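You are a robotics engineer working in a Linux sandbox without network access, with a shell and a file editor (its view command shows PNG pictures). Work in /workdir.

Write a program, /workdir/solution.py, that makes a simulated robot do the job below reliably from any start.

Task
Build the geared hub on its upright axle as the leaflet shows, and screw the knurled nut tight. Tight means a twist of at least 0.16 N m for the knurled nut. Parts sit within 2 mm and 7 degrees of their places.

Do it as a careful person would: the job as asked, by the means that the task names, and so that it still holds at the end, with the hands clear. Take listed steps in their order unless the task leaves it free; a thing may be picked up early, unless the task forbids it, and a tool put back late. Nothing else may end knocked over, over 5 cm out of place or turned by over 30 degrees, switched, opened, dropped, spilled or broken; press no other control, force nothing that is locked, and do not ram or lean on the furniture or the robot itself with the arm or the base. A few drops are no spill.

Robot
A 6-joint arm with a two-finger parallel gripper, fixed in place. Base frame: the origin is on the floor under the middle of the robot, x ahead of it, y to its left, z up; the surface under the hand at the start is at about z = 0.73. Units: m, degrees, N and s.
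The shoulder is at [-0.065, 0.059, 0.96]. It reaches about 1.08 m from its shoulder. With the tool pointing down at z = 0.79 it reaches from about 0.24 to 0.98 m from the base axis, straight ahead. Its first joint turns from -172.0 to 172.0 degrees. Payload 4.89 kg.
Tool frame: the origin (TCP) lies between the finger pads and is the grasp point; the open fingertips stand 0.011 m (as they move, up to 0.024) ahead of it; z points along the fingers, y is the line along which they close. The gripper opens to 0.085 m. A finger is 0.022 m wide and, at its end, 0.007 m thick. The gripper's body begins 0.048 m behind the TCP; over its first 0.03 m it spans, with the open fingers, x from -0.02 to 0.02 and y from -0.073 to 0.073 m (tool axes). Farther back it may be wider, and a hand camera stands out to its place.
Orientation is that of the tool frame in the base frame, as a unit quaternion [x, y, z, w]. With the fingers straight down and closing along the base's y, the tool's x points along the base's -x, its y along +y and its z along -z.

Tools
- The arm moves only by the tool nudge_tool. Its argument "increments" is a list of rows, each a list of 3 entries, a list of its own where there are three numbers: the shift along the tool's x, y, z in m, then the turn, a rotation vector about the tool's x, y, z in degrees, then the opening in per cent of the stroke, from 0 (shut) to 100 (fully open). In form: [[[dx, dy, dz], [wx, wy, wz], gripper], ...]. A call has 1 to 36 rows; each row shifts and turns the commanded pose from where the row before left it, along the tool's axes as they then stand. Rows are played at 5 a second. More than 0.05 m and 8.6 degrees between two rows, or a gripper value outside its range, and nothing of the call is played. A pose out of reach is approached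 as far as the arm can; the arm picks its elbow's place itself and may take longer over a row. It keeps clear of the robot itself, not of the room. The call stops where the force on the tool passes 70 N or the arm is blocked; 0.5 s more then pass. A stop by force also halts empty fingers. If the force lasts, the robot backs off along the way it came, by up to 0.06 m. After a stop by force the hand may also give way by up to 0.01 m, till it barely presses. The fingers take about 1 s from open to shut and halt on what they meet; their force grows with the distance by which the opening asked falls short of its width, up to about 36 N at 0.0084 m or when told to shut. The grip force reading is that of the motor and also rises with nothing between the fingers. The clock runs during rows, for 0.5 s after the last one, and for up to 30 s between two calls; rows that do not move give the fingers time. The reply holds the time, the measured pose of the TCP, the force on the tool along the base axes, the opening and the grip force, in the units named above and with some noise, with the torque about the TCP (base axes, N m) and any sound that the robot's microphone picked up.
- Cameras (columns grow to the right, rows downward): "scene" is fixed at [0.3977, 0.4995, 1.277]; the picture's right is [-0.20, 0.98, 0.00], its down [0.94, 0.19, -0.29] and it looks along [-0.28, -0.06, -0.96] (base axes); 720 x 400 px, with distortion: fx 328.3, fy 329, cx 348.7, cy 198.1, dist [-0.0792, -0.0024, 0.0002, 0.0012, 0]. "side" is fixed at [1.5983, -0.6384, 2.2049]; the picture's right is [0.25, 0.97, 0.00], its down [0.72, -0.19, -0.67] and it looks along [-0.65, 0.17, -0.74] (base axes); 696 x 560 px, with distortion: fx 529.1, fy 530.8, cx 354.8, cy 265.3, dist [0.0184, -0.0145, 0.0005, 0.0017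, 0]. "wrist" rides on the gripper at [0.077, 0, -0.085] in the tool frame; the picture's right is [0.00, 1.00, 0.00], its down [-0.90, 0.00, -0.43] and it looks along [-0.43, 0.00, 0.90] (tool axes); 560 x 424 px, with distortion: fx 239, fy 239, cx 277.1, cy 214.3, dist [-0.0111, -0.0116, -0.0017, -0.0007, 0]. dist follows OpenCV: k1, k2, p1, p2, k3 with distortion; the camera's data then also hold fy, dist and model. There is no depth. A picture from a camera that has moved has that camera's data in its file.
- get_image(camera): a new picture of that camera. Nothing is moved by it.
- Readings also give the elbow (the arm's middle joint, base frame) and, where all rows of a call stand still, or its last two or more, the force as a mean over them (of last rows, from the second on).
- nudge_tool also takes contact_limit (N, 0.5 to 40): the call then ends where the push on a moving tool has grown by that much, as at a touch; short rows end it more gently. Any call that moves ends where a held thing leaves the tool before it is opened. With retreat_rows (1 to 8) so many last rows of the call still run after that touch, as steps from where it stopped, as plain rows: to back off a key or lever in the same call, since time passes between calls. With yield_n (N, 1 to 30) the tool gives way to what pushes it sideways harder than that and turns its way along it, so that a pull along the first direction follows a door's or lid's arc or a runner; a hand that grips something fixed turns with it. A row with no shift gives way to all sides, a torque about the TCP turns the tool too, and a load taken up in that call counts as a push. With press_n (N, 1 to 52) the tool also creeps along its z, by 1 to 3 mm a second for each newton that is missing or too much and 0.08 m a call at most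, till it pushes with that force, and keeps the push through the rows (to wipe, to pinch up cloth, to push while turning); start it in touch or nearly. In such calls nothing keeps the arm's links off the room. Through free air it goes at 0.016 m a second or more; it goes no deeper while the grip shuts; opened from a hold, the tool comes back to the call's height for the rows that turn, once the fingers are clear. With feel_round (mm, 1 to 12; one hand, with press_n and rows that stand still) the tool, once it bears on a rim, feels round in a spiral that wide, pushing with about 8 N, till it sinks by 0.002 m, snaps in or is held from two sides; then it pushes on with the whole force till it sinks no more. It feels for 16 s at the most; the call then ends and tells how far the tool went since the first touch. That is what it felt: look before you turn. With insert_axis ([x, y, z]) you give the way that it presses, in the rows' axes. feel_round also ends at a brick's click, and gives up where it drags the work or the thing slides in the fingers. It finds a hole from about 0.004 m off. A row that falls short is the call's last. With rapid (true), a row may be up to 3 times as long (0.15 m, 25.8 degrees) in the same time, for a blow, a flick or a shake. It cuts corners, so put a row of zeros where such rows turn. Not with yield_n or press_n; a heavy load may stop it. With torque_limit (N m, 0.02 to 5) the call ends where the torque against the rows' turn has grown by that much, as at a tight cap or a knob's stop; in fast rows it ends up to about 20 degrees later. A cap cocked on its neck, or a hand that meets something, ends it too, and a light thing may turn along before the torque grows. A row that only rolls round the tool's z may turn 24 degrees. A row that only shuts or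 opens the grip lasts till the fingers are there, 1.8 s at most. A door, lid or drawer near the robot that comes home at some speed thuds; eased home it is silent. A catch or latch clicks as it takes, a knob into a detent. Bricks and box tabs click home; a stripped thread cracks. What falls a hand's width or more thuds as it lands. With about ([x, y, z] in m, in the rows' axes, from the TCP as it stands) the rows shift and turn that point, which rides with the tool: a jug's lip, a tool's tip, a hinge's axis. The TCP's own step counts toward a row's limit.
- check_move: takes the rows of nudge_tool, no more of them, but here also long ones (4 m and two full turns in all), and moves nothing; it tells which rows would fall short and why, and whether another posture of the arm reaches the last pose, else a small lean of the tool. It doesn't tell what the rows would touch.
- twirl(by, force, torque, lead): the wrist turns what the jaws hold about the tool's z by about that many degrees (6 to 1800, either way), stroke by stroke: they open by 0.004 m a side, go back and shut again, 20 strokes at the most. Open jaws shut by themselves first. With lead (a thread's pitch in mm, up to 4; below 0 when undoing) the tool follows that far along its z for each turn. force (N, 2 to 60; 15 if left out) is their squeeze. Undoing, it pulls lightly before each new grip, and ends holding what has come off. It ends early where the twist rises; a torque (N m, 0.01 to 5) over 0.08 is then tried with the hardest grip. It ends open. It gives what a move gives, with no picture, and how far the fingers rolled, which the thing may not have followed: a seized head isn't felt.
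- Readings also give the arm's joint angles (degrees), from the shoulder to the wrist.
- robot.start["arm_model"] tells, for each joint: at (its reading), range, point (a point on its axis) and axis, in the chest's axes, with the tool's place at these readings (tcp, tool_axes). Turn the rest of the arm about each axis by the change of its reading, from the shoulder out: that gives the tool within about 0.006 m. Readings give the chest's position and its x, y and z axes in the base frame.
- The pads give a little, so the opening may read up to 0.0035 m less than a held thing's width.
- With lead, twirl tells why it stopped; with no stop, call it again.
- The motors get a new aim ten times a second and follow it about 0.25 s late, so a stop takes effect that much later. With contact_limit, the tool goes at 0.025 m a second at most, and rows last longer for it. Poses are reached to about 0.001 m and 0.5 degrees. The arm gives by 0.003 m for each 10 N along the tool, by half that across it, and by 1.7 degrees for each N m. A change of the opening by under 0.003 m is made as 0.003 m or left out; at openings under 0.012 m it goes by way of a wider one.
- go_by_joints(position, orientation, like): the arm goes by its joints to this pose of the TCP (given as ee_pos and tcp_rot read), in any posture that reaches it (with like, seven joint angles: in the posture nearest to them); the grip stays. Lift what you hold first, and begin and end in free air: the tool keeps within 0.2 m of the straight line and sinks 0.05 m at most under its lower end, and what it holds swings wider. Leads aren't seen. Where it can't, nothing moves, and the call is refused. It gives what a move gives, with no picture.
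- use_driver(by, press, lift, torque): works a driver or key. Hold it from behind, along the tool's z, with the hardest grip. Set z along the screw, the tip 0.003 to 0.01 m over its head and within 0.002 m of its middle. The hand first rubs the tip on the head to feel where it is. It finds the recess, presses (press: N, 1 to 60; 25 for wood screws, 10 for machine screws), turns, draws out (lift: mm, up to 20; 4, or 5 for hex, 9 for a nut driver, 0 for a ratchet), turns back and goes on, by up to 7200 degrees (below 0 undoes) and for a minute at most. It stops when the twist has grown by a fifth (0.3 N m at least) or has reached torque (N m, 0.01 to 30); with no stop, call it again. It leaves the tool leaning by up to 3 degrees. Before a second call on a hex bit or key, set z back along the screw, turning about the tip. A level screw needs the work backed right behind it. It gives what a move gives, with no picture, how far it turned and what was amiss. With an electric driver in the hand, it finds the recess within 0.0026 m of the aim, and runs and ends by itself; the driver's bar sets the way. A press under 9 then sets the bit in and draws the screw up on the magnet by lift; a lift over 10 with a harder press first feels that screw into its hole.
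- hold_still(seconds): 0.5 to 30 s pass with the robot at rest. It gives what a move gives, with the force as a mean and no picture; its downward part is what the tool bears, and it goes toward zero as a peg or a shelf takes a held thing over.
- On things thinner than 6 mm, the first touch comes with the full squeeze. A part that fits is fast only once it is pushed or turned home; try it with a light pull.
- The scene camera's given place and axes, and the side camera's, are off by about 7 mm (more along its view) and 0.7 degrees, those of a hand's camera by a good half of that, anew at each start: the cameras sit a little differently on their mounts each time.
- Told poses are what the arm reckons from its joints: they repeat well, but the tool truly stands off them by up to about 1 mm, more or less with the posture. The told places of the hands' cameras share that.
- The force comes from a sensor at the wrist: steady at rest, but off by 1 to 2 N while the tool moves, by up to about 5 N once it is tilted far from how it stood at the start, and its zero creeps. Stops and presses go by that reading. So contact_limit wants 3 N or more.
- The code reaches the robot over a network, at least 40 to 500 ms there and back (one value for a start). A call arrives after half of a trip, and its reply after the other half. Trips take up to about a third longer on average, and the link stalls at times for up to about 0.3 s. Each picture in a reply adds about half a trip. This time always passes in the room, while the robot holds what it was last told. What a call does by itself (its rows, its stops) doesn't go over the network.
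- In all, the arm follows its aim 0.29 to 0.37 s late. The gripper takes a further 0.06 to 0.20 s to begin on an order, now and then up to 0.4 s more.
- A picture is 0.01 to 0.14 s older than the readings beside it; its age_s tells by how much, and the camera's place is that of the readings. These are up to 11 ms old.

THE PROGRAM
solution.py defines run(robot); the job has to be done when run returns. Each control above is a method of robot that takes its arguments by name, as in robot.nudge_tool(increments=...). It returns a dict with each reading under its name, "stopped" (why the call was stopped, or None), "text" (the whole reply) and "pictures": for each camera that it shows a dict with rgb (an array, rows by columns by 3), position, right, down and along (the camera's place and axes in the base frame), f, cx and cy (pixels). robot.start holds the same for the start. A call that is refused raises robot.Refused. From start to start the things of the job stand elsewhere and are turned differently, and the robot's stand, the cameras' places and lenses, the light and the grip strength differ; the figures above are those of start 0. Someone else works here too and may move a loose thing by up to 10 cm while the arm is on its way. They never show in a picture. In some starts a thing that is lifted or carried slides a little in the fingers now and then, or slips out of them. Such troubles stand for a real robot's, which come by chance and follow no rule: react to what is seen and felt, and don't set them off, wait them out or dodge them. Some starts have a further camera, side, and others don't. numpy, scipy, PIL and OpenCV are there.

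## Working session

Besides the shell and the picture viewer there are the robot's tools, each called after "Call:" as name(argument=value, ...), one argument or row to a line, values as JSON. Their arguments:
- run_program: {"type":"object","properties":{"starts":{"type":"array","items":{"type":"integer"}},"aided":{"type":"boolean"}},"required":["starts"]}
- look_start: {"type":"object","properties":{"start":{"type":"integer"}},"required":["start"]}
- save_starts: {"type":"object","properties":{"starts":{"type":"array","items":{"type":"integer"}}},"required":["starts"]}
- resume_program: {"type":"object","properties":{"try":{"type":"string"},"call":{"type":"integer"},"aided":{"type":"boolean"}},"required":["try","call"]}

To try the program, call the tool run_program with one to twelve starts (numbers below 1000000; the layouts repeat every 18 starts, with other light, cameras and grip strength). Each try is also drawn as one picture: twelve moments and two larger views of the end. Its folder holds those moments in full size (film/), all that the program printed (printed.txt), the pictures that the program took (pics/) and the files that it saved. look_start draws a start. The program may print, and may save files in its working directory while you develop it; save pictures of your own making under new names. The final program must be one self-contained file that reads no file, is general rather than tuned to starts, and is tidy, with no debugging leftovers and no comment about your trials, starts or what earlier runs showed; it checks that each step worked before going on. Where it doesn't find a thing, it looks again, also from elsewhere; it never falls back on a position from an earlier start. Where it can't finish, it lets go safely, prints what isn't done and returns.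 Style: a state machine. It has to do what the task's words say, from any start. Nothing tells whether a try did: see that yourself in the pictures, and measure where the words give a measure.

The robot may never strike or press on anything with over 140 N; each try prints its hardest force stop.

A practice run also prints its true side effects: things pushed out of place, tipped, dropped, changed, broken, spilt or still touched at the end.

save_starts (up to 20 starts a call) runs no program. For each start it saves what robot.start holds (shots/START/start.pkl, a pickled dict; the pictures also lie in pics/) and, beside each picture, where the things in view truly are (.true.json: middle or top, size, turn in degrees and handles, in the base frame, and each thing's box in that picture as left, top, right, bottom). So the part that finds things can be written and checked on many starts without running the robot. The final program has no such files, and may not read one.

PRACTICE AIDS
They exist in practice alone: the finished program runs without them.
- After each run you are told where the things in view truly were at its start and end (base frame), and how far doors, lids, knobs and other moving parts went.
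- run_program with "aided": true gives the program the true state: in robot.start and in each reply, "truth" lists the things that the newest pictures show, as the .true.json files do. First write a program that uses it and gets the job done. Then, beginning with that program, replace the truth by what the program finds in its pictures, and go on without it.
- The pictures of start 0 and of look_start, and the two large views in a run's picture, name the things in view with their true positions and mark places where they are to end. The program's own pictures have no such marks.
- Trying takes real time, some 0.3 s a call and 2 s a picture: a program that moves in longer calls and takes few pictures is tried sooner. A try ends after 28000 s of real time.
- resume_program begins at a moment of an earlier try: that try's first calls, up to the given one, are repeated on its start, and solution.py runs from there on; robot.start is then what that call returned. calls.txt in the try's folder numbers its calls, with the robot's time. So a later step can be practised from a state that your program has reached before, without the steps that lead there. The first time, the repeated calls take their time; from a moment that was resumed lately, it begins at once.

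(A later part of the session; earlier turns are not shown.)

```bash
cd /workdir; ls; cat build.sh; wc -l src/*.py; cat src/a_geometry.py src/b_view.py
```

```text
build.sh
cal.pkl
cal0.py
cal7.npy
data
det.pkl
hub.py
leaf.png
leafA.png
leafB.png
lib0.py
lib1.py
m0.png
m1.png
m2.png
p.out
pA.png
pB.png
pC.png
pics
runs
shots
show1.py
solution.py
src
start0
t.png
t_cal.py
t_col.py
t_dbg.py
t_det.py
t_det2.py
t_hough.py
t_prof.py
t_prof2.py
tl.py
util.py
vis0.py
w0.png
w1.png
cat src/*.py > hub.py
  129 src/a_geometry.py
  125 src/b_view.py
   86 src/c_fixture.py
  131 src/d_parts.py
  207 src/e_search.py
  123 src/f_arm.py
  131 src/g_plan.py
  932 total
"""Builds the geared hub on its axle, in the order of the leaflet, and tightens the nut.

Lengths are in mm and angles in degrees. Once the fixture is found, all poses are in its
frame: the origin lies on the parts board under the axle, and y points towards the leaflet.
Everything is located with the wrist camera, by fitting edge models to its pictures.
"""
import itertools
from dataclasses import dataclass, field, replace
from enum import Enum, auto

import cv2
import numpy as np
from scipy.spatial.transform import Rotation

# ---------------------------------------------------------------------------- geometry

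X, Y, UP = np.eye(3)


def vec(*values):
    return np.array(values, float)


def length(v):
    return np.linalg.norm(v, axis=-1)


def unit(v):
    return v / (length(v)[..., None] + 1e-12)


def rotation(vector):
    return Rotation.from_rotvec(vector, degrees=True).as_matrix()


def heading(angle):
    a = np.radians(angle)
    return np.stack([np.cos(a), np.sin(a), 0 * a], -1)


def bearing(v):
    return np.degrees(np.arctan2(v[..., 1], v[..., 0]))


def wrap(angle, period=360.0):
    return (angle + period / 2) % period - period / 2


def pointing(yaw, tilt=0.0):
    """Tool axes with the fingers down and the camera facing yaw; a tilt below 0 raises it."""
    return rotation(np.multiply.outer(yaw, UP)) @ rotation(np.multiply.outer(180 - tilt, Y))


def yaw_and_tilt(axes):
    return bearing(axes[:, 1]) - 90, -np.degrees(np.arctan2(axes[2, 0], -axes[2, 2]))


@dataclass
class Pose:
    """A place and axes; both may be stacks of several."""
    p: np.ndarray
    R: np.ndarray = field(default_factory=lambda: np.eye(3))

    def __matmul__(self, other):
        return Pose(self.p + (self.R @ other.p[..., None])[..., 0], self.R @ other.R)

    def __getitem__(self, index):
        return Pose(self.p[index], self.R[index])

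    def inverse(self):
        return Pose(-self.R.T @ self.p, self.R.T)

    def turned(self, vectors):
        return vectors @ np.swapaxes(self.R, -1, -2)

    def placed(self, points):
        return self.p[..., None, :] + self.turned(points)

    def raised(self, by):
        return Pose(self.p + by * UP, self.R)

    @property
    def axis(self):
        return self.R[..., 2]

    @property
    def lean(self):
        return np.degrees(np.arccos(np.clip(abs(self.R[..., 2, 2]), 0, 1)))


# ---------------------------------------------------------------------------- the hand

FULL_OPENING, PAD_HALF = 85.0, 11.0
CAMERA = Pose(vec(76.85, 0, -84.75), rotation(-25.5 * Y) @ rotation(90 * UP))
LOOK_DOWN = -25.0


def fingertip(opening):
    """How far the fingertips stand ahead of the TCP."""
    return np.interp(opening, [15, 26, 39, 51, 68, 85], [24.1, 23.7, 22.6, 20.6, 16.9, 10.7])


def hand_solids(opening):
    """The gripper as tapered blocks: two rectangles (x0, x1, y0, y1, z) each, in tool axes."""
    y, z = opening / 2, fingertip(opening)
    finger = [((-11, 11, y, y + 7.5, z), (-11, 11, y, y + 8.5, z - 17)),
              ((-11, 11, y, y + 8.5, z - 17), (-13.5, 13.5, y, y + 17, z - 37)),
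              ((-19.5, 19.5, y + 1, y + 17, z - 38), (-19.5, 19.5, 7, 22, -78)),
              ((-13.5, 13.5, y + 8, y + 27, z - 43), (-13.5, 13.5, y + 8, y + 33, z - 54)),
              ((-9, 9, y + 15, y + 33, z - 50), (-9, 9, 40, 67, -62 - 0.3 * opening))]
    other = [tuple((x0, x1, -y1, -y0, h) for x0, x1, y0, y1, h in block) for block in finger]
    return finger + other + [((-30, 30, -38, 38, -64), (-38, 38, -45, 45, -100))]


def hand_points(opening):
    """Points all over the fingers, the gripper's body, the camera and the wrist."""
    behind = [((38, 100, -24, 24, -78), (38, 100, -24, 24, -120)),
              ((-42, 42, -45, 45, -100), (-50, 50, -50, 50, -220))]
    points = []
    for first, last in hand_solids(opening) + behind:
        step = 5 if first[4] > -20 else 11
        for x0, x1, y0, y1, z in np.linspace(first, last, 2 + int((first[4] - last[4]) / (2 * step))):
            xs = np.linspace(x0, x1, 2 + int((x1 - x0) / step))
            ys = np.linspace(y0, y1, 2 + int((y1 - y0) / step))
            points += [(x, y, z) for x in xs for y in ys
                       if z == first[4] or x in (x0, x1) or y in (y0, y1)]
    return np.array(points)


# ---------------------------------------------------------------------------- pictures

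# brightness, warmth (red against blue) and blush (red and blue against green)
OPPONENTS = np.array([[1 / 3, 1, 0.5], [1 / 3, 0, -1], [1 / 3, -1, 0.5]], "f4")


class View:
    """A wrist picture, with its edges and the pose from which it was taken."""

    def __init__(self, picture, tool, mount, opening):
        self.tool, self.mount, self.opening = tool, mount, opening
        self.focal = float(picture["f"]), float(picture.get("fy", picture["f"]))
        self.middle = float(picture["cx"]), float(picture["cy"])
        self.lens = [float(k) for k in picture.get("dist", np.zeros(5))]
        rgb = cv2.GaussianBlur(np.asarray(picture["rgb"], "f4"), (0, 0), 0.5) + 12
        self.image, self.colour = rgb @ OPPONENTS, np.log(rgb) @ OPPONENTS
        dx, dy = (cv2.Scharr(self.colour, cv2.CV_32F, i, 1 - i, scale=1 / 32) for i in (1, 0))
        xx, yy, xy = (dx * dx).sum(2), (dy * dy).sum(2), (dx * dy).sum(2)
        self.tensor = cv2.merge([xx - yy, 2 * xy, xx + yy])
        self.free, self.matches = self._unhidden(), {}

    @property
    def camera(self):
        return self.tool @ self.mount

    def _unhidden(self):
        free = np.zeros(self.image.shape[:2], np.uint8)
        free[3:-3, 3:-3] = 1
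        for block in hand_solids(self.opening):
            corners = vec(*[(x, y, z) for x0, x1, y0, y1, z in block
                            for x in (x0, x1) for y in (y0, y1)])
            pixels = np.clip(self.project(self.tool.placed(corners)), -2000, 2000)
            cv2.fillConvexPoly(free, cv2.convexHull(pixels.round().astype(np.int32)), 0)
        return cv2.erode(free, np.ones((5, 5), np.uint8))

    def project(self, points):
        return self._bend(*self._rays(points))

    def _rays(self, points):
        local = ((points - self.camera.p).reshape(-1, 3) @ self.camera.R).T.astype("f4")
        return (local[:2] / np.maximum(local[2], 1)).reshape(2, *points.shape[:-1])

    def _bend(self, x, y):
        k1, k2, p1, p2, k3 = self.lens
        r2 = np.minimum(x * x + y * y, 2.5)
        k = 1 + r2 * (k1 + r2 * (k2 + r2 * k3)) + 2 * p1 * y + 2 * p2 * x
        (fx, fy), (cx, cy) = self.focal, self.middle
        return np.stack([(x * k + p2 * r2) * fx + cx, (y * k + p1 * r2) * fy + cy], -1)

    def on_level(self, pixels, height):
        """Where the rays through these pixels meet a level plane."""
        matrix = np.eye(3)
        matrix[[0, 1], [0, 1]], matrix[:2, 2] = self.focal, self.middle
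        flat = cv2.undistortPoints(np.reshape(pixels, (-1, 1, 2)).astype(float), matrix, vec(*self.lens))
        rays = self.camera.turned(np.c_[flat[:, 0], np.ones(len(flat))])
        return self.camera.p + rays * (height - self.camera.p[2]) / np.minimum(rays[:, 2:], -0.05)

    def edge(self, points, tangents):
        """Pixels of edge points, and the edge's normals in the picture."""
        x, y = self._rays(points)
        a, b, c = (tangents.reshape(-1, 3) @ self.camera.R).T.astype("f4").reshape(3, *x.shape)
        u, v = b - y * c, x * c - a
        size = np.sqrt(u * u + v * v) + 1e-9
        return self._bend(x, y), np.stack([u / size, v / size], -1)

    @staticmethod
    def sample(image, pixels, how=cv2.INTER_LINEAR):
        count, width = pixels.size // 2, 1024
        grid = np.zeros((count // width + 1, width, 2), "f4")
        grid.reshape(-1, 2)[:count] = np.clip(pixels.reshape(-1, 2), -9, 9999)
        values = cv2.remap(image, grid, None, how).reshape(-1, *image.shape[2:])
        return values[:count].reshape(pixels.shape[:-1] + image.shape[2:])

    def shows(self, pixels):
        return self.sample(self.free, pixels, cv2.INTER_NEAREST) > 0

    def nearest_edges(self, pixels, normals, reach):
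        """The strongest edge within reach along each normal: where it lies, and its weight."""
        steps = np.arange(-reach - 1.5, reach + 1.6, 0.5)
        line = pixels[:, None] + steps[:, None] * normals[:, None]
        side = 0.7 * normals[:, None, ::-1] * [1, -1]
        profile = sum(self.sample(self.image, line + k * side, cv2.INTER_CUBIC) for k in (-1, 0, 1))
        slope = length(profile[:, 2:] - profile[:, :-2]) / (profile[..., :1].mean(1) + 1)
        steps = steps[2:-2]
        peaks = (slope[:, 1:-1] >= slope[:, :-2]) & (slope[:, 1:-1] > slope[:, 2:])
        merit = peaks * slope[:, 1:-1] * np.exp(-0.5 * (steps / reach) ** 2)
        best, rows = merit.argmax(1), np.arange(len(pixels))
        a, b, c = (slope[rows, best + k] for k in range(3))
        offset = steps[best] + 0.25 * (a - c) / np.minimum(a - 2 * b + c, -1e-6)
        found = pixels + np.clip(offset, -reach, reach)[:, None] * normals
        return found, (merit.max(1) > 0) * self.shows(found) * b * b / (b * b + 0.04 ** 2)


def fit_edges(views, edges, spread, reaches):
    """Finds the parameters that lay a model's edges on those of the views.

    edges(parameters, view) gives pixels, normals and visibility. The parameters start at
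    zero and are expected within spread. Returns them with the share of edges that match.
    """
    values = np.zeros(len(spread))
    for reach in reaches:
        targets, shown = [], 0
        for view in views:
            pixels, normals, visible = edges(values, view)
            visible = visible & view.shows(pixels)
            found, weight = view.nearest_edges(pixels, normals, reach)
            targets.append((found, normals, weight * visible))
            shown += visible.sum()
        weights = np.concatenate([weight for _, _, weight in targets])

        def gaps(x):
            return np.concatenate([((edges(x, view)[0] - found) * normals).sum(1)
                                   for view, (found, normals, _) in zip(views, targets)])

        gap = gaps(values)
        slopes = np.stack([gaps(values + 0.1 * step) - gap for step in np.diag(spread)], 1) / 0.1
        change = np.zeros(len(spread))
        for _ in range(5):
            trust = weights / (1 + ((gap + slopes @ change) / (0.15 + reach / 5)) ** 2)
            normal = slopes.T @ (trust[:, None] * slopes) + 0.3 * np.eye(len(spread))
            change = -np.linalg.solve(normal, slopes.T @ (trust * gap) + 0.3 * values / spread)
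        values = values + change * spread
    return values, (weights * (abs(gap + slopes @ change) < 0.6)).sum() / max(shown, 1)
```

```bash
cd /workdir; cat src/c_fixture.py src/d_parts.py
```

```text
# ---------------------------------------------------------------------------- the fixture

BASE_HALF, BASE_TOP = vec(75, 50), 13.0
BOARD_MIDDLE, BOARD_HALF, BENCH = vec(0, -20), vec(400, 155), -12.0
SHAFT_RADIUS, AXLE_TOP = 4.75, 115.0


def within(points, middle, half):
    return (abs(points[..., 0] - middle[0]) < half[0]) & (abs(points[..., 1] - middle[1]) < half[1])


def ground(points, margin=0.0):
    """Height of the base plate, the board or the bench under these points."""
    board = np.where(within(points, BOARD_MIDDLE, BOARD_HALF + margin), 0.0, BENCH)
    return np.where(within(points, (0, 0), BASE_HALF + margin), BASE_TOP, board)


def in_sight(points, eye):
    """False for points that the board or the shaft hides from the eye."""
    ray, height = eye - points, points[..., 2]
    sunk = (height < -1) & within(points - ray * (points / (ray + 1e-9))[..., 2:], BOARD_MIDDLE, BOARD_HALF)
    share = -(points * ray)[..., :2].sum(-1) / ((ray ** 2)[..., :2].sum(-1) + 1e-9)
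    nearest = points + np.maximum(share, 0)[..., None] * ray
    return ~sunk & ((length(nearest[..., :2]) > SHAFT_RADIUS + 1) | (nearest[..., 2] > AXLE_TOP + 8))


def find_base(view, height):
    """The pose of the fixture, from the axle's green base plate lying near this height."""
    colour = cv2.GaussianBlur(view.colour, (0, 0), 1.5)
    for limit in (-0.09, -0.07, -0.11, -0.13, -0.05):
        green = ((colour[..., 2] < limit) & (colour[..., 1] < 0.15) & (view.free > 0)).astype(np.uint8)
        green = cv2.morphologyEx(green, cv2.MORPH_OPEN, np.ones((3, 3)))
        green = cv2.morphologyEx(green, cv2.MORPH_CLOSE, np.ones((7, 7)))
        for contour in cv2.findContours(green, cv2.RETR_EXTERNAL, cv2.CHAIN_APPROX_NONE)[0]:
            if cv2.contourArea(contour) < 600:
                continue
            outline = view.on_level(contour, height)[:, :2].astype("f4")
            middle, size, angle = cv2.minAreaRect(outline)
            if size[0] < size[1]:
                size, angle = size[::-1], angle + 90
            if max(abs(size / BASE_HALF / 2 - 1)) > 0.13 or cv2.contourArea(outline) < 0.8 * np.prod(size):
                continue
            angle += 180 * (heading(angle + 90)[:2] @ middle < 0)
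            fixture = Pose(vec(*middle, height - BASE_TOP), rotation(angle * UP))
            around = view.project(fixture.placed(heading(np.arange(0, 360, 10)) * [105, 80, 0]))
            if np.median(view.sample(colour, around)[:, 1]) > 0.25:
                return fixture
    return None


def fixture_edges(camera):
    """Points, tangents and visibility of the base plate's rim and the shaft's two sides."""
    points, tangents, visible = [], [], []
    for normal in heading(np.arange(0, 360, 90)):
        along = np.cross(UP, normal)
        out, half = abs(normal[:2]) @ BASE_HALF, abs(along[:2]) @ BASE_HALF
        points += [normal * out + along * s * half + BASE_TOP * UP for s in np.linspace(-0.9, 0.9, 30)]
        tangents += [along] * 30
        visible += [camera @ normal < out - 8] * 30
    distance = length(camera[:2])
    for sign in (-1, 1):
        side = heading(bearing(camera) + sign * np.degrees(np.arccos(min(SHAFT_RADIUS / distance, 1))))
        points += [SHAFT_RADIUS * side + z * UP for z in np.linspace(62, 96, 20)]
        tangents += [UP] * 20
        visible += [distance > 40] * 20
    return np.array(points), np.array(tangents), np.array(visible)


def calibrate(views):
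    """Corrections of the fixture's frame and of the camera's mount, and how well they fit."""
    def poses(x):
        return Pose(x[:3], rotation(x[3] * UP)), Pose(x[4:7], rotation(x[7:]))

    def edges(x, view):
        fixture, slip = poses(x)
        tool, mount = view.tool, view.mount
        points, tangents, visible = fixture_edges((tool @ mount).p)
        view.tool, view.mount = fixture.inverse() @ tool, mount @ slip
        pixels, normals = view.edge(points, tangents)
        view.tool, view.mount = tool, mount
        return pixels, normals, visible

    x, match = fit_edges(views, edges, vec(10, 10, 5, 3, 3, 3, 3, 0.4, 0.4, 0.4), (14, 9, 5, 3, 2, 1.5))
    return *poses(x), match


# ---------------------------------------------------------------------------- the parts

TOP, NEAR, FAR = 90, 0, 180
PLANET_ORBIT = 16.0


def holes(radius):
    """Points and tangents on the rim of one planet hole."""
    ring = heading(np.arange(0, 360, 30))
    return PLANET_ORBIT * X + radius * ring, np.cross(UP, ring)


def arm():
    """Points and tangents on the outline of one arm of the clutch."""
    sides = [(x, y, 0) for x in (11.8, 13.2, 14.6) for y in (-2.4, 2.4)]
    return vec(*sides, (16.9, -0.7, 0), (16.9, 0.7, 0)), vec(*[X] * 6, Y, Y)


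def tooth():
    """Points and tangents on the flanks of one tooth of a planet gear."""
    return vec((8, -0.75, 0), (8, 0.75, 0)), heading(vec(15, -15))


@dataclass(eq=False)
class Kind:
    """What one kind of part looks like, how it is held and where it belongs.

    Its frame lies in its middle, with z along its axis; depths count from its top.
    """
    name: str
    radius: float
    height: float
    colour: str
    face: tuple             # radius and depth at which that colour shows
    rims: list              # radius, depth and elevation of the side from which a rim shows
    width: float            # between the fingers
    depth: float            # of the fingertips
    seat: float             # height of its underside on the axle
    entry: float = AXLE_TOP  # height of its underside where it first has to fit
    shoulder: float = 99.0  # depth at which it grows wider than the fingers' place
    walls: list = ()        # radius and depth of points on its silhouette
    fold: int = 0           # number of holes, arms or teeth
    pattern: tuple = ()     # their radius, that of the plain face, their depth, sign (holes +1)
    marks: tuple = ()       # the outline of one of them
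    phase: float = 0.0      # their direction on the axle
    yaw_step: float = 15.0  # between the directions from which it may be gripped
    tilt: float = 0.0       # of the hand
    side: float = 0.0       # the part's place across the finger pads
    press: float = 0.0      # opening with which a press fit is pushed home
    count: int = 1
    on_stand: bool = False
    rolls: bool = False

    def __post_init__(self):
        rows = []
        for radius, depth, elevation in self.rims:
            out = heading(np.linspace(0, 360, int(10 + 1.5 * radius), endpoint=False))
            up, level = heading(elevation)[[1, 0]]
            rows.append([radius * out - depth * UP, np.cross(UP, out), level * out + up * UP])
        self.plain = sum(len(row[0]) for row in rows)
        for k in range(self.fold if self.marks else 0):
            points, tangents = (m @ rotation(-360 * k / self.fold * UP) for m in self.marks)
            rows.append([points, tangents, 0 * points + UP])
        self.points, self.tangents, self.normals = map(np.concatenate, zip(*rows))
        self.points += self.height / 2 * UP

    def circle(self, radius, depth, count):
        return radius * heading(np.arange(count) * 360 / count) + (self.height / 2 - depth) * UP

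    def edges(self, pose, view, marked=False, stride=1):
        """Pixels, normals and visibility of its edges, for one pose or a stack of them."""
        used, eye = slice(0, None if marked else self.plain, stride), view.camera.p
        points, tangents = pose.placed(self.points[used]), pose.turned(self.tangents[used])
        own_eye = ((eye - pose.p)[..., None, :] @ pose.R)[..., 0, :]
        visible = own_eye @ self.normals[used].T > (self.points * self.normals).sum(1)[used] + 5
        if self.walls:
            radii, depths = vec(*[(s * r, d) for r, d in self.walls for s in (-1, 1)]).T[..., None]
            axis = pose.axis[..., None, :]
            across = np.cross(axis, unit(eye - pose.p)[..., None, :])
            sides = pose.p[..., None, :] + (self.height / 2 - depths) * axis + radii * unit(across)
            points = np.concatenate([points, sides], -2)
            tangents = np.concatenate([tangents, axis + 0 * sides], -2)
            visible = np.concatenate([visible, length(across + 0 * sides) > 0.3], -1)
        return *view.edge(points, tangents), visible & in_sight(points, eye) if stride == 1 else visible


RED = Kind("red bearing", 15, 7, "red", (12.2, 0),
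           [(15, 0, TOP), (13.2, 0, TOP), (11.2, 0, TOP), (9.2, 0, TOP)],
           width=30, depth=7, seat=26, entry=57, tilt=-25, side=-6, press=21, on_stand=True)
CAGE = Kind("planet cage", 27.5, 14, "steel", (25, 10),
            [(22.4, 0, TOP), (9.5, 0, TOP), (27.5, 10, 20), (22.3, 10, NEAR)],
            width=44.5, depth=6.5, seat=33, entry=57, shoulder=10, tilt=-25, side=-6,
            fold=4, pattern=(16, 20.5, 0, 1), marks=holes(3.1))
PIN = Kind("planet pin", 2.45, 24, "steel", (0.7, 0), [(2.3, 0, TOP)],
           walls=[(2.45, d) for d in range(2, 23, 2)],
           width=4.9, depth=9, seat=39, entry=47, side=-7, count=4, rolls=True)
GEAR = Kind("planet gear", 8.8, 10, "brass", (5, 0), [(2.6, 0, TOP), (8.3, 0, TOP), (8.4, 9.5, NEAR)],
            walls=[(8.6, d) for d in (2, 4, 6, 8)],
            width=15.2, depth=7.5, seat=47, entry=63, side=-6.5, count=4, rolls=True,
            fold=16, pattern=(8.1, 5.2, 0, -1), marks=tooth(), phase=11.25, yaw_step=22.5)
PLATE = Kind("cage plate", 22.3, 7, "steel", (20.5, 0),
             [(22.3, 0, TOP), (9.3, 0, TOP), (22.3, 7, NEAR)],
             width=44.5, depth=5.5, seat=57, entry=63, on_stand=True,
             fold=4, pattern=(16, 20.5, 0, 1), marks=holes(3.1))
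RING = Kind("gear ring", 27.5, 24, "steel", (26.3, 0),
            [(27.5, 0, TOP), (23.6, 0, TOP), (27.5, 24, NEAR), (23.2, 24, FAR)],
            walls=[(27.5, d) for d in range(4, 22, 4)],
            width=54.7, depth=12, seat=37, entry=64, fold=48, pattern=(24.2, 26.4, 0, -1))
CLUTCH = Kind("cross clutch", 17, 7, "steel", (7.8, 0), [(10.2, 0, TOP), (5.2, 0, TOP)],
              width=33.8, depth=5.5, seat=64, on_stand=True,
              fold=4, pattern=(14, 7.8, 0, -1), marks=arm(), yaw_step=90)
SHELL = Kind("hub shell", 37.5, 55, "steel", (22, 8.5),
             [(16.9, 0, TOP), (13.3, 0, TOP), (9.8, 4, TOP), (28, 8.5, TOP), (37.5, 16.5, 30),
              (37.5, 51.5, NEAR)],
             width=33.8, depth=7, seat=29.7, entry=64, shoulder=8.5,
             fold=14, pattern=(34.5, 36.3, 16.5, 1), phase=90)
BLUE = Kind("blue bearing", 13, 8, "blue", (9.2, 0),
            [(13, 0, TOP), (10.9, 0, TOP), (7.5, 0, TOP), (5.1, 0, TOP)],
            width=26, depth=5.5, seat=79, press=14)
COVER = Kind("dust cover", 18, 6, "steel", (11, 0), [(18, 0, TOP), (5.3, 0, TOP), (18, 6, NEAR)],
             width=36.1, depth=5.5, seat=87, on_stand=True)
SLEEVE = Kind("axle sleeve", 8.4, 9, "steel", (6.8, 0), [(8.3, 0, TOP), (5.2, 0, TOP), (8.3, 9, NEAR)],
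              walls=[(8.35, d) for d in (2, 4.5, 7)], width=16.7, depth=7, seat=93, rolls=True)
NUT = Kind("knurled nut", 12.8, 10, "steel", (9, 0), [(12.7, 0, TOP), (5.1, 0, TOP), (12.7, 10, NEAR)],
           walls=[(12.7, d) for d in (3, 7)], width=25.5, depth=8, seat=102, rolls=True)
HOLDER_RADIUS, HOLDER_TOP = 7.6, 9.0
PIN_IN_HOLDER = replace(PIN, rims=PIN.rims + [(HOLDER_RADIUS, 15, 45), (HOLDER_RADIUS, 24, NEAR), (3.3, 15, NEAR)],
                        walls=PIN.walls[:6], rolls=False)
LEAFLET = [RED, CAGE, PIN, GEAR, PLATE, RING, CLUTCH, SHELL, BLUE, COVER, SLEEVE, NUT]
```

```bash
cd /workdir; cat src/e_search.py
```

```text
# ---------------------------------------------------------------------------- finding parts

# warmth and blush against the board's wood, with their spreads
COLOURS = {"steel": (-0.47, 0.07, 0.17, 0.07), "brass": (0.48, -0.17, 0.3, 0.08),
           "blue": (-1.15, 0.15, 0.3, 0.1), "red": (0.1, 0.32, 0.35, 0.1)}
STAND_TOP = 8.0
WORK_AREA = vec(-445, -215), vec(500, 165)
SIGHT = 340.0


@dataclass(eq=False)
class Part:
    kind: Kind
    pose: Pose
    score: float = 0.0


def grid(low, high, step):
    xs, ys = (np.arange(a, b + 1e-6, step) for a, b in zip(low[:2], high[:2]))
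    return np.stack(np.meshgrid(xs, ys, [0.0]), -1).reshape(-1, 3)


def colour_map(view, name):
    """How well each pixel near an edge matches one of the parts' colours."""
    if name not in view.matches:
        pixels = view.project(grid(BOARD_MIDDLE - BOARD_HALF, BOARD_MIDDLE + BOARD_HALF, 12))
        board = view.sample(view.colour, pixels)[view.shows(pixels)]
        wood = np.median(np.r_[board[board[:, 1] > 0.3], [[5, 0.56, -0.08]] * 9], 0)
        off = (view.colour[..., 1:] - wood[1:] - COLOURS[name][:2]) / COLOURS[name][2:]
        match = 1 / (1 + (off ** 2).sum(-1) ** 2 / 4)
        if name == "brass":
            match = np.maximum(match, 0.7 * np.clip(8 * (view.colour[..., 0] - wood[0] - 0.1), 0, 1))
        busy = cv2.dilate(cv2.blur(view.tensor[..., 2], (3, 3)), np.ones((17, 17))) > 0.03 ** 2
        view.matches[name] = (match * busy).astype("f4")
    return view.matches[name]


def mean_over(views, poses, measure):
    """Mean over all views of measure(poses, view), which gives values and their weights."""
    total, count = np.zeros((2, len(poses.p)))
    lying = poses.lean > 75
    for view in views:
        sight = view.camera.p - poses.p
        facing = lying | ((unit(sight) * poses.axis).sum(1) > 0.45)
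        near = np.flatnonzero(facing & (length(sight) < SIGHT))
        near = near[view.shows(view.project(poses.p[near]))]
        for first in range(0, len(near), 2000):
            batch = near[first:first + 2000]
            value, weight = measure(poses[batch], view)
            total[batch] += value * weight
            count[batch] += weight
    return total / np.maximum(count + 0.03, 0.35)


def colour_evidence(kind, poses, views):
    face = kind.circle(*kind.face, 6)
    core = np.linspace(-0.3, 0.3, 6)[:, None] * kind.height * UP

    def measure(some, view):
        lying = (some.lean > 75)[:, None, None]
        pixels = view.project(some.placed(np.where(lying, core, face) if lying.any() else face))
        seen = view.shows(pixels)
        match = view.sample(colour_map(view, kind.colour), pixels) * seen
        return match.sum(1) / (seen.sum(1) + 1e-6), seen.mean(1)

    return mean_over(views, poses, measure)


def edge_evidence(kind, poses, views, marked=False, stride=1):
    """Share of the model's edges that show; those that run all one way count for less."""
    def measure(some, view):
        pixels, normals, visible = kind.edges(some, view, marked, stride)
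        a, b, energy = np.moveaxis(view.sample(view.tensor, pixels), -1, 0)
        cos, sin = normals[..., 0] ** 2 - normals[..., 1] ** 2, 2 * normals[..., 0] * normals[..., 1]
        seen = visible & view.shows(pixels)
        along = seen * (a * cos + b * sin) / (energy + 0.025 ** 2)
        one_way = np.hypot((along * cos).sum(1), (along * sin).sum(1)) * (some.lean < 75)
        return (along.sum(1) - 0.5 * one_way) / (seen.sum(1) + 1e-6), seen.mean(1)

    return mean_over(views, poses, measure)


def evidence(kind, poses, views, marked=False):
    """From 0 to 1: how well the views bear out this kind of part at each pose."""
    return edge_evidence(kind, poses, views, marked) * np.sqrt(colour_evidence(kind, poses, views))


def resting_poses(kind, low, high, step):
    """The ways it can rest in an area: flat, on a stand, against a step, or on its side."""
    places = grid(low, high, step)
    places[:, 2] = ground(places)
    upright = np.broadcast_to(np.eye(3), (len(places), 3, 3))
    poses = [Pose(places + (lift + kind.height / 2) * UP, upright)
             for lift in ([0, STAND_TOP] if kind.on_stand else [0])]
    if kind.name == PIN.name:
        return poses if kind is PIN_IN_HOLDER else []
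    centres, axes = [], []
    for middle, half, floor, rise in ((BOARD_MIDDLE, BOARD_HALF, BENCH, -BENCH), (0, BASE_HALF, 0, BASE_TOP)):
        for out in heading(np.arange(0, 360, 90)):
            along = np.cross(UP, out)
            span = abs(along[:2]) @ half
            edge = np.r_[middle + out[:2] * half, floor] + np.arange(-span, span, step)[:, None] * along
            for lean in range(14, 70, 6):
                R, (cos, sin, _) = rotation(lean * along), heading(lean)
                foot = min(rise * cos / sin, 2 * kind.radius * cos) * out
                centres.append(edge + foot + R @ (kind.height / 2 * UP - kind.radius * out))
                axes.append(np.broadcast_to(R, (len(edge), 3, 3)))
    leaning = Pose(np.concatenate(centres), np.concatenate(axes))
    poses.append(leaning[((leaning.p[:, :2] > low[:2]) & (leaning.p[:, :2] < high[:2])).all(1)])
    return poses


def lying_poses(kind, views, low, high, step):
    places = grid(low, high, step)
    places[:, 2] = ground(places) + kind.width / 2

    def measure(some, view):
        pixels = view.project(some.p[:, None])
        return view.sample(colour_map(view, kind.colour), pixels)[:, 0], 1.0

    places = places[mean_over(views, Pose(places, np.broadcast_to(np.eye(3), (len(places), 3, 3))), measure) > 0.5]
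    axes = rotation(90 * heading(np.arange(0, 360, 12)))
    return Pose(np.repeat(places, len(axes), 0), np.tile(axes, (len(places), 1, 1)))


def climb(kind, pose, views, spread, axes=np.eye(3)):
    """The pose nearby with the best evidence; spread holds shifts and turns along axes."""
    dice = np.random.default_rng(0)
    for scale in (1.0, 0.6, 0.35, 0.2):
        steps = dice.normal(size=(120, 6)) * spread * scale
        steps[0] = 0
        poses = Pose(pose.p + steps[:, :3] @ axes.T, rotation(steps[:, 3:] @ axes.T) @ pose.R)
        scores = evidence(kind, poses, views)
        pose = poses[scores.argmax()]
    return Part(kind, pose, scores.max())


def freedom(pose):
    """The shifts and turns that its way of resting leaves open."""
    if pose.lean < 1:
        return vec(1, 1, 0, 0, 0, 0)
    return vec(1, 1, 0, 0, 0, 4) if pose.lean > 89 else vec(1, 1, 0.5, 2, 2, 0)


def candidates(kind, views, area, step, number, taken=()):
    """The likeliest places of a kind in an area, best first, leaving out those already taken."""
    sets = resting_poses(kind, *area, step)
    if kind.rolls:
        sets.append(lying_poses(kind, views, *area, step))
    found = []
    for poses in sets:
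        for other in taken:
            poses = poses[length((poses.p - other.pose.p)[:, :2]) > other.kind.radius]
        colours = colour_evidence(kind, poses, views)
        poses, colours = poses[colours > 0.4], colours[colours > 0.4]
        scores = edge_evidence(kind, poses, views, stride=1 + kind.plain // 40) * np.sqrt(colours)
        for _ in range(number):
            if len(scores) and scores.max() > 0.25:
                pose = poses[scores.argmax()]
                scores[length(poses.p - pose.p) < kind.radius + 5] = 0
                part = climb(kind, pose, views, freedom(pose))
                part.score -= 0.06 * (pose.lean > 1)
                found.append(part)
    return apart(sorted(found, key=lambda part: -part.score))


def overlap(a, b):
    return length((a.pose.p - b.pose.p)[:2]) < max(a.kind.radius, b.kind.radius, 5) + 4


def apart(parts):
    """The parts that don't overlap an earlier one."""
    kept = []
    for part in parts:
        if not any(overlap(part, other) for other in kept):
            kept.append(part)
    return kept


def with_spin(kind, pose, views):
    """The pose turned about its axis, so that x points at one of its holes, arms or teeth."""
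    if not kind.fold:
        return pose
    radius, plain, depth, sign = kind.pattern
    count = max(96, 6 * kind.fold)
    wave, total = np.exp(2j * np.pi * kind.fold * np.arange(count) / count), 0
    for view in views:
        rings = [view.project(pose.placed(kind.circle(r, depth, count))) for r in (radius, plain)]
        seen = view.shows(rings[0]) & view.shows(rings[1])
        if seen.any():
            odd = np.sqrt(length(view.sample(view.colour, rings[0]) - view.sample(view.colour, rings[1])))
            total += sign * ((odd - odd[seen].mean()) * wave)[seen].sum()
    return Pose(pose.p, pose.R @ rotation(np.degrees(np.angle(total)) / kind.fold * UP))


def refine(kind, pose, views, spread, reaches=(2.5, 1.5, 1.0), axes=np.eye(3)):
    """The pose fitted to the edges, and the share of them that match.

    Spread holds how far it may be off: three shifts and two leans along axes, and its spin.
    """
    def moved(x):
        return Pose(pose.p + axes @ x[:3], rotation(axes[:, :2] @ x[3:5]) @ pose.R @ rotation(x[5] * UP))

    x, match = fit_edges(views, lambda x, view: kind.edges(moved(x), view, True), np.add(spread, 1e-3), reaches)
    return moved(x), match
```

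```bash
cd /workdir; cat src/f_arm.py src/g_plan.py
```

```text
# ---------------------------------------------------------------------------- the arm

ARM_SPAN, ARM_OFFSET, WRIST_LINK, HAND_LINK = 817.0, 134.0, 100.0, 242.0
ROW_SHIFT, ROW_TURN, ROW_ROLL = 45.0, 8.0, 20.0


class Dropped(Exception):
    """The held part has left the fingers."""


class Blocked(Exception):
    """A move did not get to its end."""


class Arm:
    """Moves, readings and pictures, all in the frame of the fixture."""

    def __init__(self, robot):
        self.robot, self.reading = robot, robot.start
        self.site, self.mount = Pose(np.zeros(3)), CAMERA
        self.shoulder = 1e3 * np.add(robot.start["chest position"], robot.start["arm_model"]["point"][0])
        self.camera_gaps = []
        self.stroke = 100.0
        self.held_width = None

    @property
    def tool(self):
        place = 1e3 * vec(*self.reading["ee_pos"]) + np.mean(self.camera_gaps or 0.0, axis=0 if self.camera_gaps else None)
        return self.site.inverse() @ Pose(place, Rotation.from_quat(self.reading["tcp_rot"]).as_matrix())

    @property
    def opening(self):
        return max(1e3 * self.reading["gripper_width"], 0.0)

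    def look(self):
        picture = self.robot.get_image(camera="wrist")["pictures"]["wrist"]
        axes = np.column_stack([picture["right"], picture["down"], picture["along"]])
        camera = Pose(1e3 * vec(*picture["position"]), Rotation.from_matrix(axes).as_matrix())
        tool = camera @ CAMERA.inverse()
        self.camera_gaps.append(tool.p - 1e3 * vec(*self.reading["ee_pos"]))
        return View(picture, self.site.inverse() @ tool, self.mount, self.opening)

    def posture(self, tool):
        """For a pose of the tool: the reach to spare, and the angles of the first and last joint."""
        tool = self.site @ tool
        wrist = tool.p - HAND_LINK * tool.axis - self.shoulder
        swing = bearing(wrist) - np.degrees(np.arcsin(min(ARM_OFFSET / length(wrist[:2]), 1)))
        across = heading(swing + 90)
        outward = unit(np.cross(tool.axis, across))
        spare = ARM_SPAN - length(wrist - ARM_OFFSET * across - WRIST_LINK * outward)
        return spare, swing, np.degrees(np.arctan2(-outward @ tool.R[:, 1], -outward @ tool.R[:, 0]))

    def reaches(self, tool):
        spare, _, roll = self.posture(tool)
        return spare > 9 and abs(roll) < 170

    def within_reach(self, tool):
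        """The pose, drawn towards the robot if the arm is too short for it."""
        home = (self.site.inverse() @ Pose(self.shoulder)).p
        for _ in range(60):
            if self.posture(tool)[0] < 10:
                tool = Pose(tool.p + 4 * unit((home - tool.p) * [1, 1, 0]), tool.R)
        return tool

    def line(self, start, goal, step=ROW_SHIFT):
        """Poses from start to goal, a row apart, turning the way that the last joint can."""
        ends = []
        for pose in (start, goal):
            yaw, tilt = yaw_and_tilt(pose.R)
            ahead = self.posture(pose)[1] - bearing(self.site.R[:, 0])
            ends.append(np.r_[pose.p, ahead + wrap(yaw - ahead), tilt])
        change = ends[1] - ends[0]
        rolling = length(change[:3]) < 1 and max(abs(ends[0][4]), abs(ends[1][4])) < 1
        rows = max(length(change[:3]) / step, length(change[3:]) / ROW_TURN, 1)
        path = np.linspace(*ends, int(np.ceil(rows)) + 1)[1:]
        return [Pose(row[:3], pointing(*row[3:])) for row in path]

    def follow(self, poses, **limits):
        """Plays the poses as rows. True if all were played, False if a touch ended them."""
        rows = []
        for last, pose in zip([self.tool] + poses, poses):
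            step = last.inverse() @ pose
            turn = Rotation.from_matrix(step.R).as_rotvec(degrees=True)
            rows.append([(step.p / 1e3).tolist(), turn.tolist(), self.stroke])
        for first in range(0, len(rows), 36):
            self.reading = self.robot.nudge_tool(increments=rows[first:first + 36], **limits)
            self.check_hold()
            if self.reading["stopped"] and not limits:
                raise Blocked(self.reading["stopped"])
            if self.reading["stopped"]:
                return False
        return True

    def check_hold(self):
        if self.held_width and self.opening < self.held_width - min(3.0, self.held_width / 2):
            self.held_width = None
            raise Dropped()

    def move(self, goal, step=ROW_SHIFT, **limits):
        return self.follow(self.line(self.tool, goal, step), **limits)

    def lift(self, by, step=15.0):
        self.move(self.tool.raised(by), step)

    def set_opening(self, opening):
        self.held_width, self.stroke = None, float(np.clip(100 * opening / FULL_OPENING, 0, 100))
        self.follow([self.tool] * 2)

    def grip(self):
        self.set_opening(0)
        self.held_width = self.opening if self.opening > 2 else None

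    def push_down(self, force, seconds, **options):
        self.follow([self.tool] * int(5 * seconds), press_n=force,
                    insert_axis=(-self.tool.R[2]).tolist(), **options)

    def twirl(self, **options):
        self.held_width = None
        self.reading = self.robot.twirl(**options)
        self.stroke = float(np.clip(100 * self.opening / FULL_OPENING, 0, 100))
        return self.reading["text"]


# ---------------------------------------------------------------------------- planning

WIDE_BERTH, TIGHT_BERTH, FINGER_ROOM = 14.0, 1.5, 12.0
FACING_LEAFLET = 90.0
MOST_TILTS = -55.0, 40.0


def shortfall(points, posts, margin):
    """How far the points must rise to clear the fixture, its neighbours and the posts.

    Posts are upright cylinders: x, y, radius and top. Points may be a stack of sets.
    """
    x, y = points[..., 0], points[..., 1]
    leaflet = np.where(abs(x) < 300, np.minimum(2 * (y + margin - 148), 260), BENCH)
    neighbours = np.interp(margin - x, [455, 456, 477, 478, 560, 561], [BENCH, 30, 30, 115, 115, 400])
    top = np.maximum(ground(points, margin), np.maximum(leaflet, neighbours))
    for px, py, radius, height in posts:
        top = np.where((x - px) ** 2 + (y - py) ** 2 < (radius + margin) ** 2, np.maximum(top, height), top)
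    return (top + margin * 0.7 - points[..., 2]).max(-1)


def body_points(kind):
    """Points all over the underside and the sides of a part."""
    return np.concatenate([kind.circle(kind.radius * share, depth, 16)
                           for share, depth in ((1, 0), (1, kind.height), (0.5, kind.height))])


def post_of(part):
    points = part.pose.placed(body_points(part.kind))
    return *part.pose.p[:2], length((points - part.pose.p)[:, :2]).max(), points[:, 2].max()


def level_tilt(kind, held):
    """The tilt of the hand at which the held part stands upright."""
    tilt = np.degrees(np.arctan2(-held.axis[0], -held.axis[2]))
    return wrap(tilt, 180) if kind.rolls else tilt


def grip_at(part, yaw, tilt, side, shift, hand, posts):
    """The deepest grip in this direction that clears all, and the length that the pads bite."""
    kind, pose = part.kind, part.pose
    axes, tip = pointing(yaw, tilt), fingertip(kind.width)
    anchor = pose.p + (kind.height / 2 - kind.depth) * pose.axis if pose.lean < 75 else pose.p - 3 * UP
    tool = Pose(anchor + shift * heading(yaw) - axes @ [side, 0, tip], axes)
    corners = (pose.inverse() @ tool).placed(vec((-PAD_HALF, 0, tip), (PAD_HALF, 0, tip)))
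    too_deep = kind.height / 2 - corners[:, 2].min() - kind.shoulder + 1
    tool = tool.raised(max(0, too_deep, shortfall(tool.placed(hand), posts, TIGHT_BERTH)))
    line = (tool.inverse() @ pose).placed(np.linspace(-0.5, 0.5, 41)[:, None] * kind.height * UP)
    return tool, kind.height * ((abs(line[:, 0]) < PAD_HALF - 0.5) & (line[:, 2] < tip - 0.3)).mean()


def plan_grip(arm, part, posts, for_axle):
    """The best pose of the tool for gripping a part, or None.

    For the axle, only the kind's own grip will do; else any from which it can be set upright.
    """
    kind, pose = part.kind, part.pose
    hand = np.r_[hand_points(kind.width), hand_points(kind.width + FINGER_ROOM)]
    posts = [post for post in posts if length(pose.p[:2] - post[:2]) < 300]
    if pose.lean < 8:
        yaws = bearing(pose.R[:, 0]) - kind.phase + np.arange(0, 360, kind.yaw_step)
        tilts, shifts = (-25, -12, 0, 12, 25), (-5, 0, 5)
    else:
        yaws = bearing(pose.axis) + vec(0, 180)
        tilts, shifts = np.arange(MOST_TILTS[0], MOST_TILTS[1], 5), np.arange(-12, 13, 2)
    best, lowest = None, np.inf
    for yaw, tilt, shift in itertools.product(yaws, *(([kind.tilt], [0]) if for_axle else (tilts, shifts))):
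        side = kind.side if for_axle else np.clip(tilt / 4, -6, 6)
        tool, bite = grip_at(part, yaw, tilt, side, shift, hand, posts)
        if bite < 3.8 or not (arm.reaches(tool) and arm.reaches(tool.raised(35))):
            continue
        crowding = shortfall(tool.raised(kind.height).placed(hand), posts, 6.0)
        cost = abs(wrap(yaw - FACING_LEAFLET)) / 60 - min(bite, 7) + 0.2 * np.clip(crowding, 0, 10)
        if not for_axle:
            held = tool.inverse() @ pose
            needed = level_tilt(kind, held)
            upright = Pose(np.zeros(3), pointing(0, np.clip(needed, *MOST_TILTS)))
            askew = abs(needed - np.clip(needed, *MOST_TILTS))
            fall = (upright @ held).placed(body_points(kind))[:, 2].min() - upright.placed(hand)[:, 2].min()
            slender = kind.name == PIN.name
            cost += (abs(tilt) + abs(needed)) / 25 + abs(shift) / 8 + askew * (1 if slender else 0.1)
            cost += 0.4 * max(0, fall + 8 * slender)
        if cost < lowest:
            best, lowest = tool, cost
    return best


def plan_view(arm, point, yaw, posts, distance=55.0):
    """A pose with the open hand over a point and the camera facing about this way."""
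    hand, options = hand_points(FULL_OPENING), []
    for turn, tilt in itertools.product((0, -20, 20, -45, 45, -70, 70), (0, 15, 30)):
        axes = pointing(yaw + turn, tilt)
        tool = Pose(point - axes @ [0, 0, distance], axes)
        rise = max(0, shortfall(tool.placed(hand), posts, WIDE_BERTH))
        near = arm.within_reach(tool.raised(rise))
        cost = rise + 0.5 * abs(turn) + tilt + length((near.p - tool.p)[:2]) + 1e3 * (not arm.reaches(near))
        options.append((cost, near))
        if cost < 10:
            break
    return min(options, key=lambda option: option[0])[1]


def plan_spot(arm, near, posts):
    """A roomy place on the board, well within reach."""
    places = grid(BOARD_MIDDLE - BOARD_HALF + 55, BOARD_MIDDLE + BOARD_HALF - [55, 90], 10)
    room = length(np.maximum(abs(places[:, :2]) - BASE_HALF, 0))
    for x, y, radius, top in posts:
        room = np.minimum(room, length(places[:, :2] - [x, y]) - radius - top / 3)
    spare = vec(*[arm.posture(Pose(place + 80 * UP, pointing(0)))[0] for place in places])
    cost = length(places - near) / 12 - np.minimum(room, 60) - np.minimum(spare, 70)
    return places[cost.argmin()]


def plan_route(arm, goal, points, posts, floor):
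    """Rows that rise from the tool's pose, pass over all obstacles and come down on the goal."""
    start = arm.tool
    path = [start] + arm.line(start, goal, ROW_SHIFT * 0.75)
    placed = np.stack([pose.placed(points) for pose in path])
    rise = shortfall(placed, posts, WIDE_BERTH)
    if length((goal.p - start.p)[:2]) > 60:
        rise = np.maximum(rise, floor + 8 - placed[..., 2].min(-1))
    heights = vec(*[pose.p[2] for pose in path])
    apart = np.maximum(abs(np.subtract.outer(*[np.arange(len(path))] * 2)) - 1, 0)
    safe = np.maximum(heights, (heights + rise - 22 * apart).max(1))
    over = [pose.raised(z - pose.p[2]) for pose, z in zip(path, safe)]
    over[1:-1] = [arm.within_reach(pose) for pose in over[1:-1]]
    corners = [start] + over[:1] * 2 * int(safe[0] > heights[0] + 3) + over[1:]
    corners += [over[-1]] * int(safe[-1] > heights[-1] + 3) + [goal]
    return [pose for a, b in zip(corners, corners[1:]) for pose in arm.line(a, b)]
```

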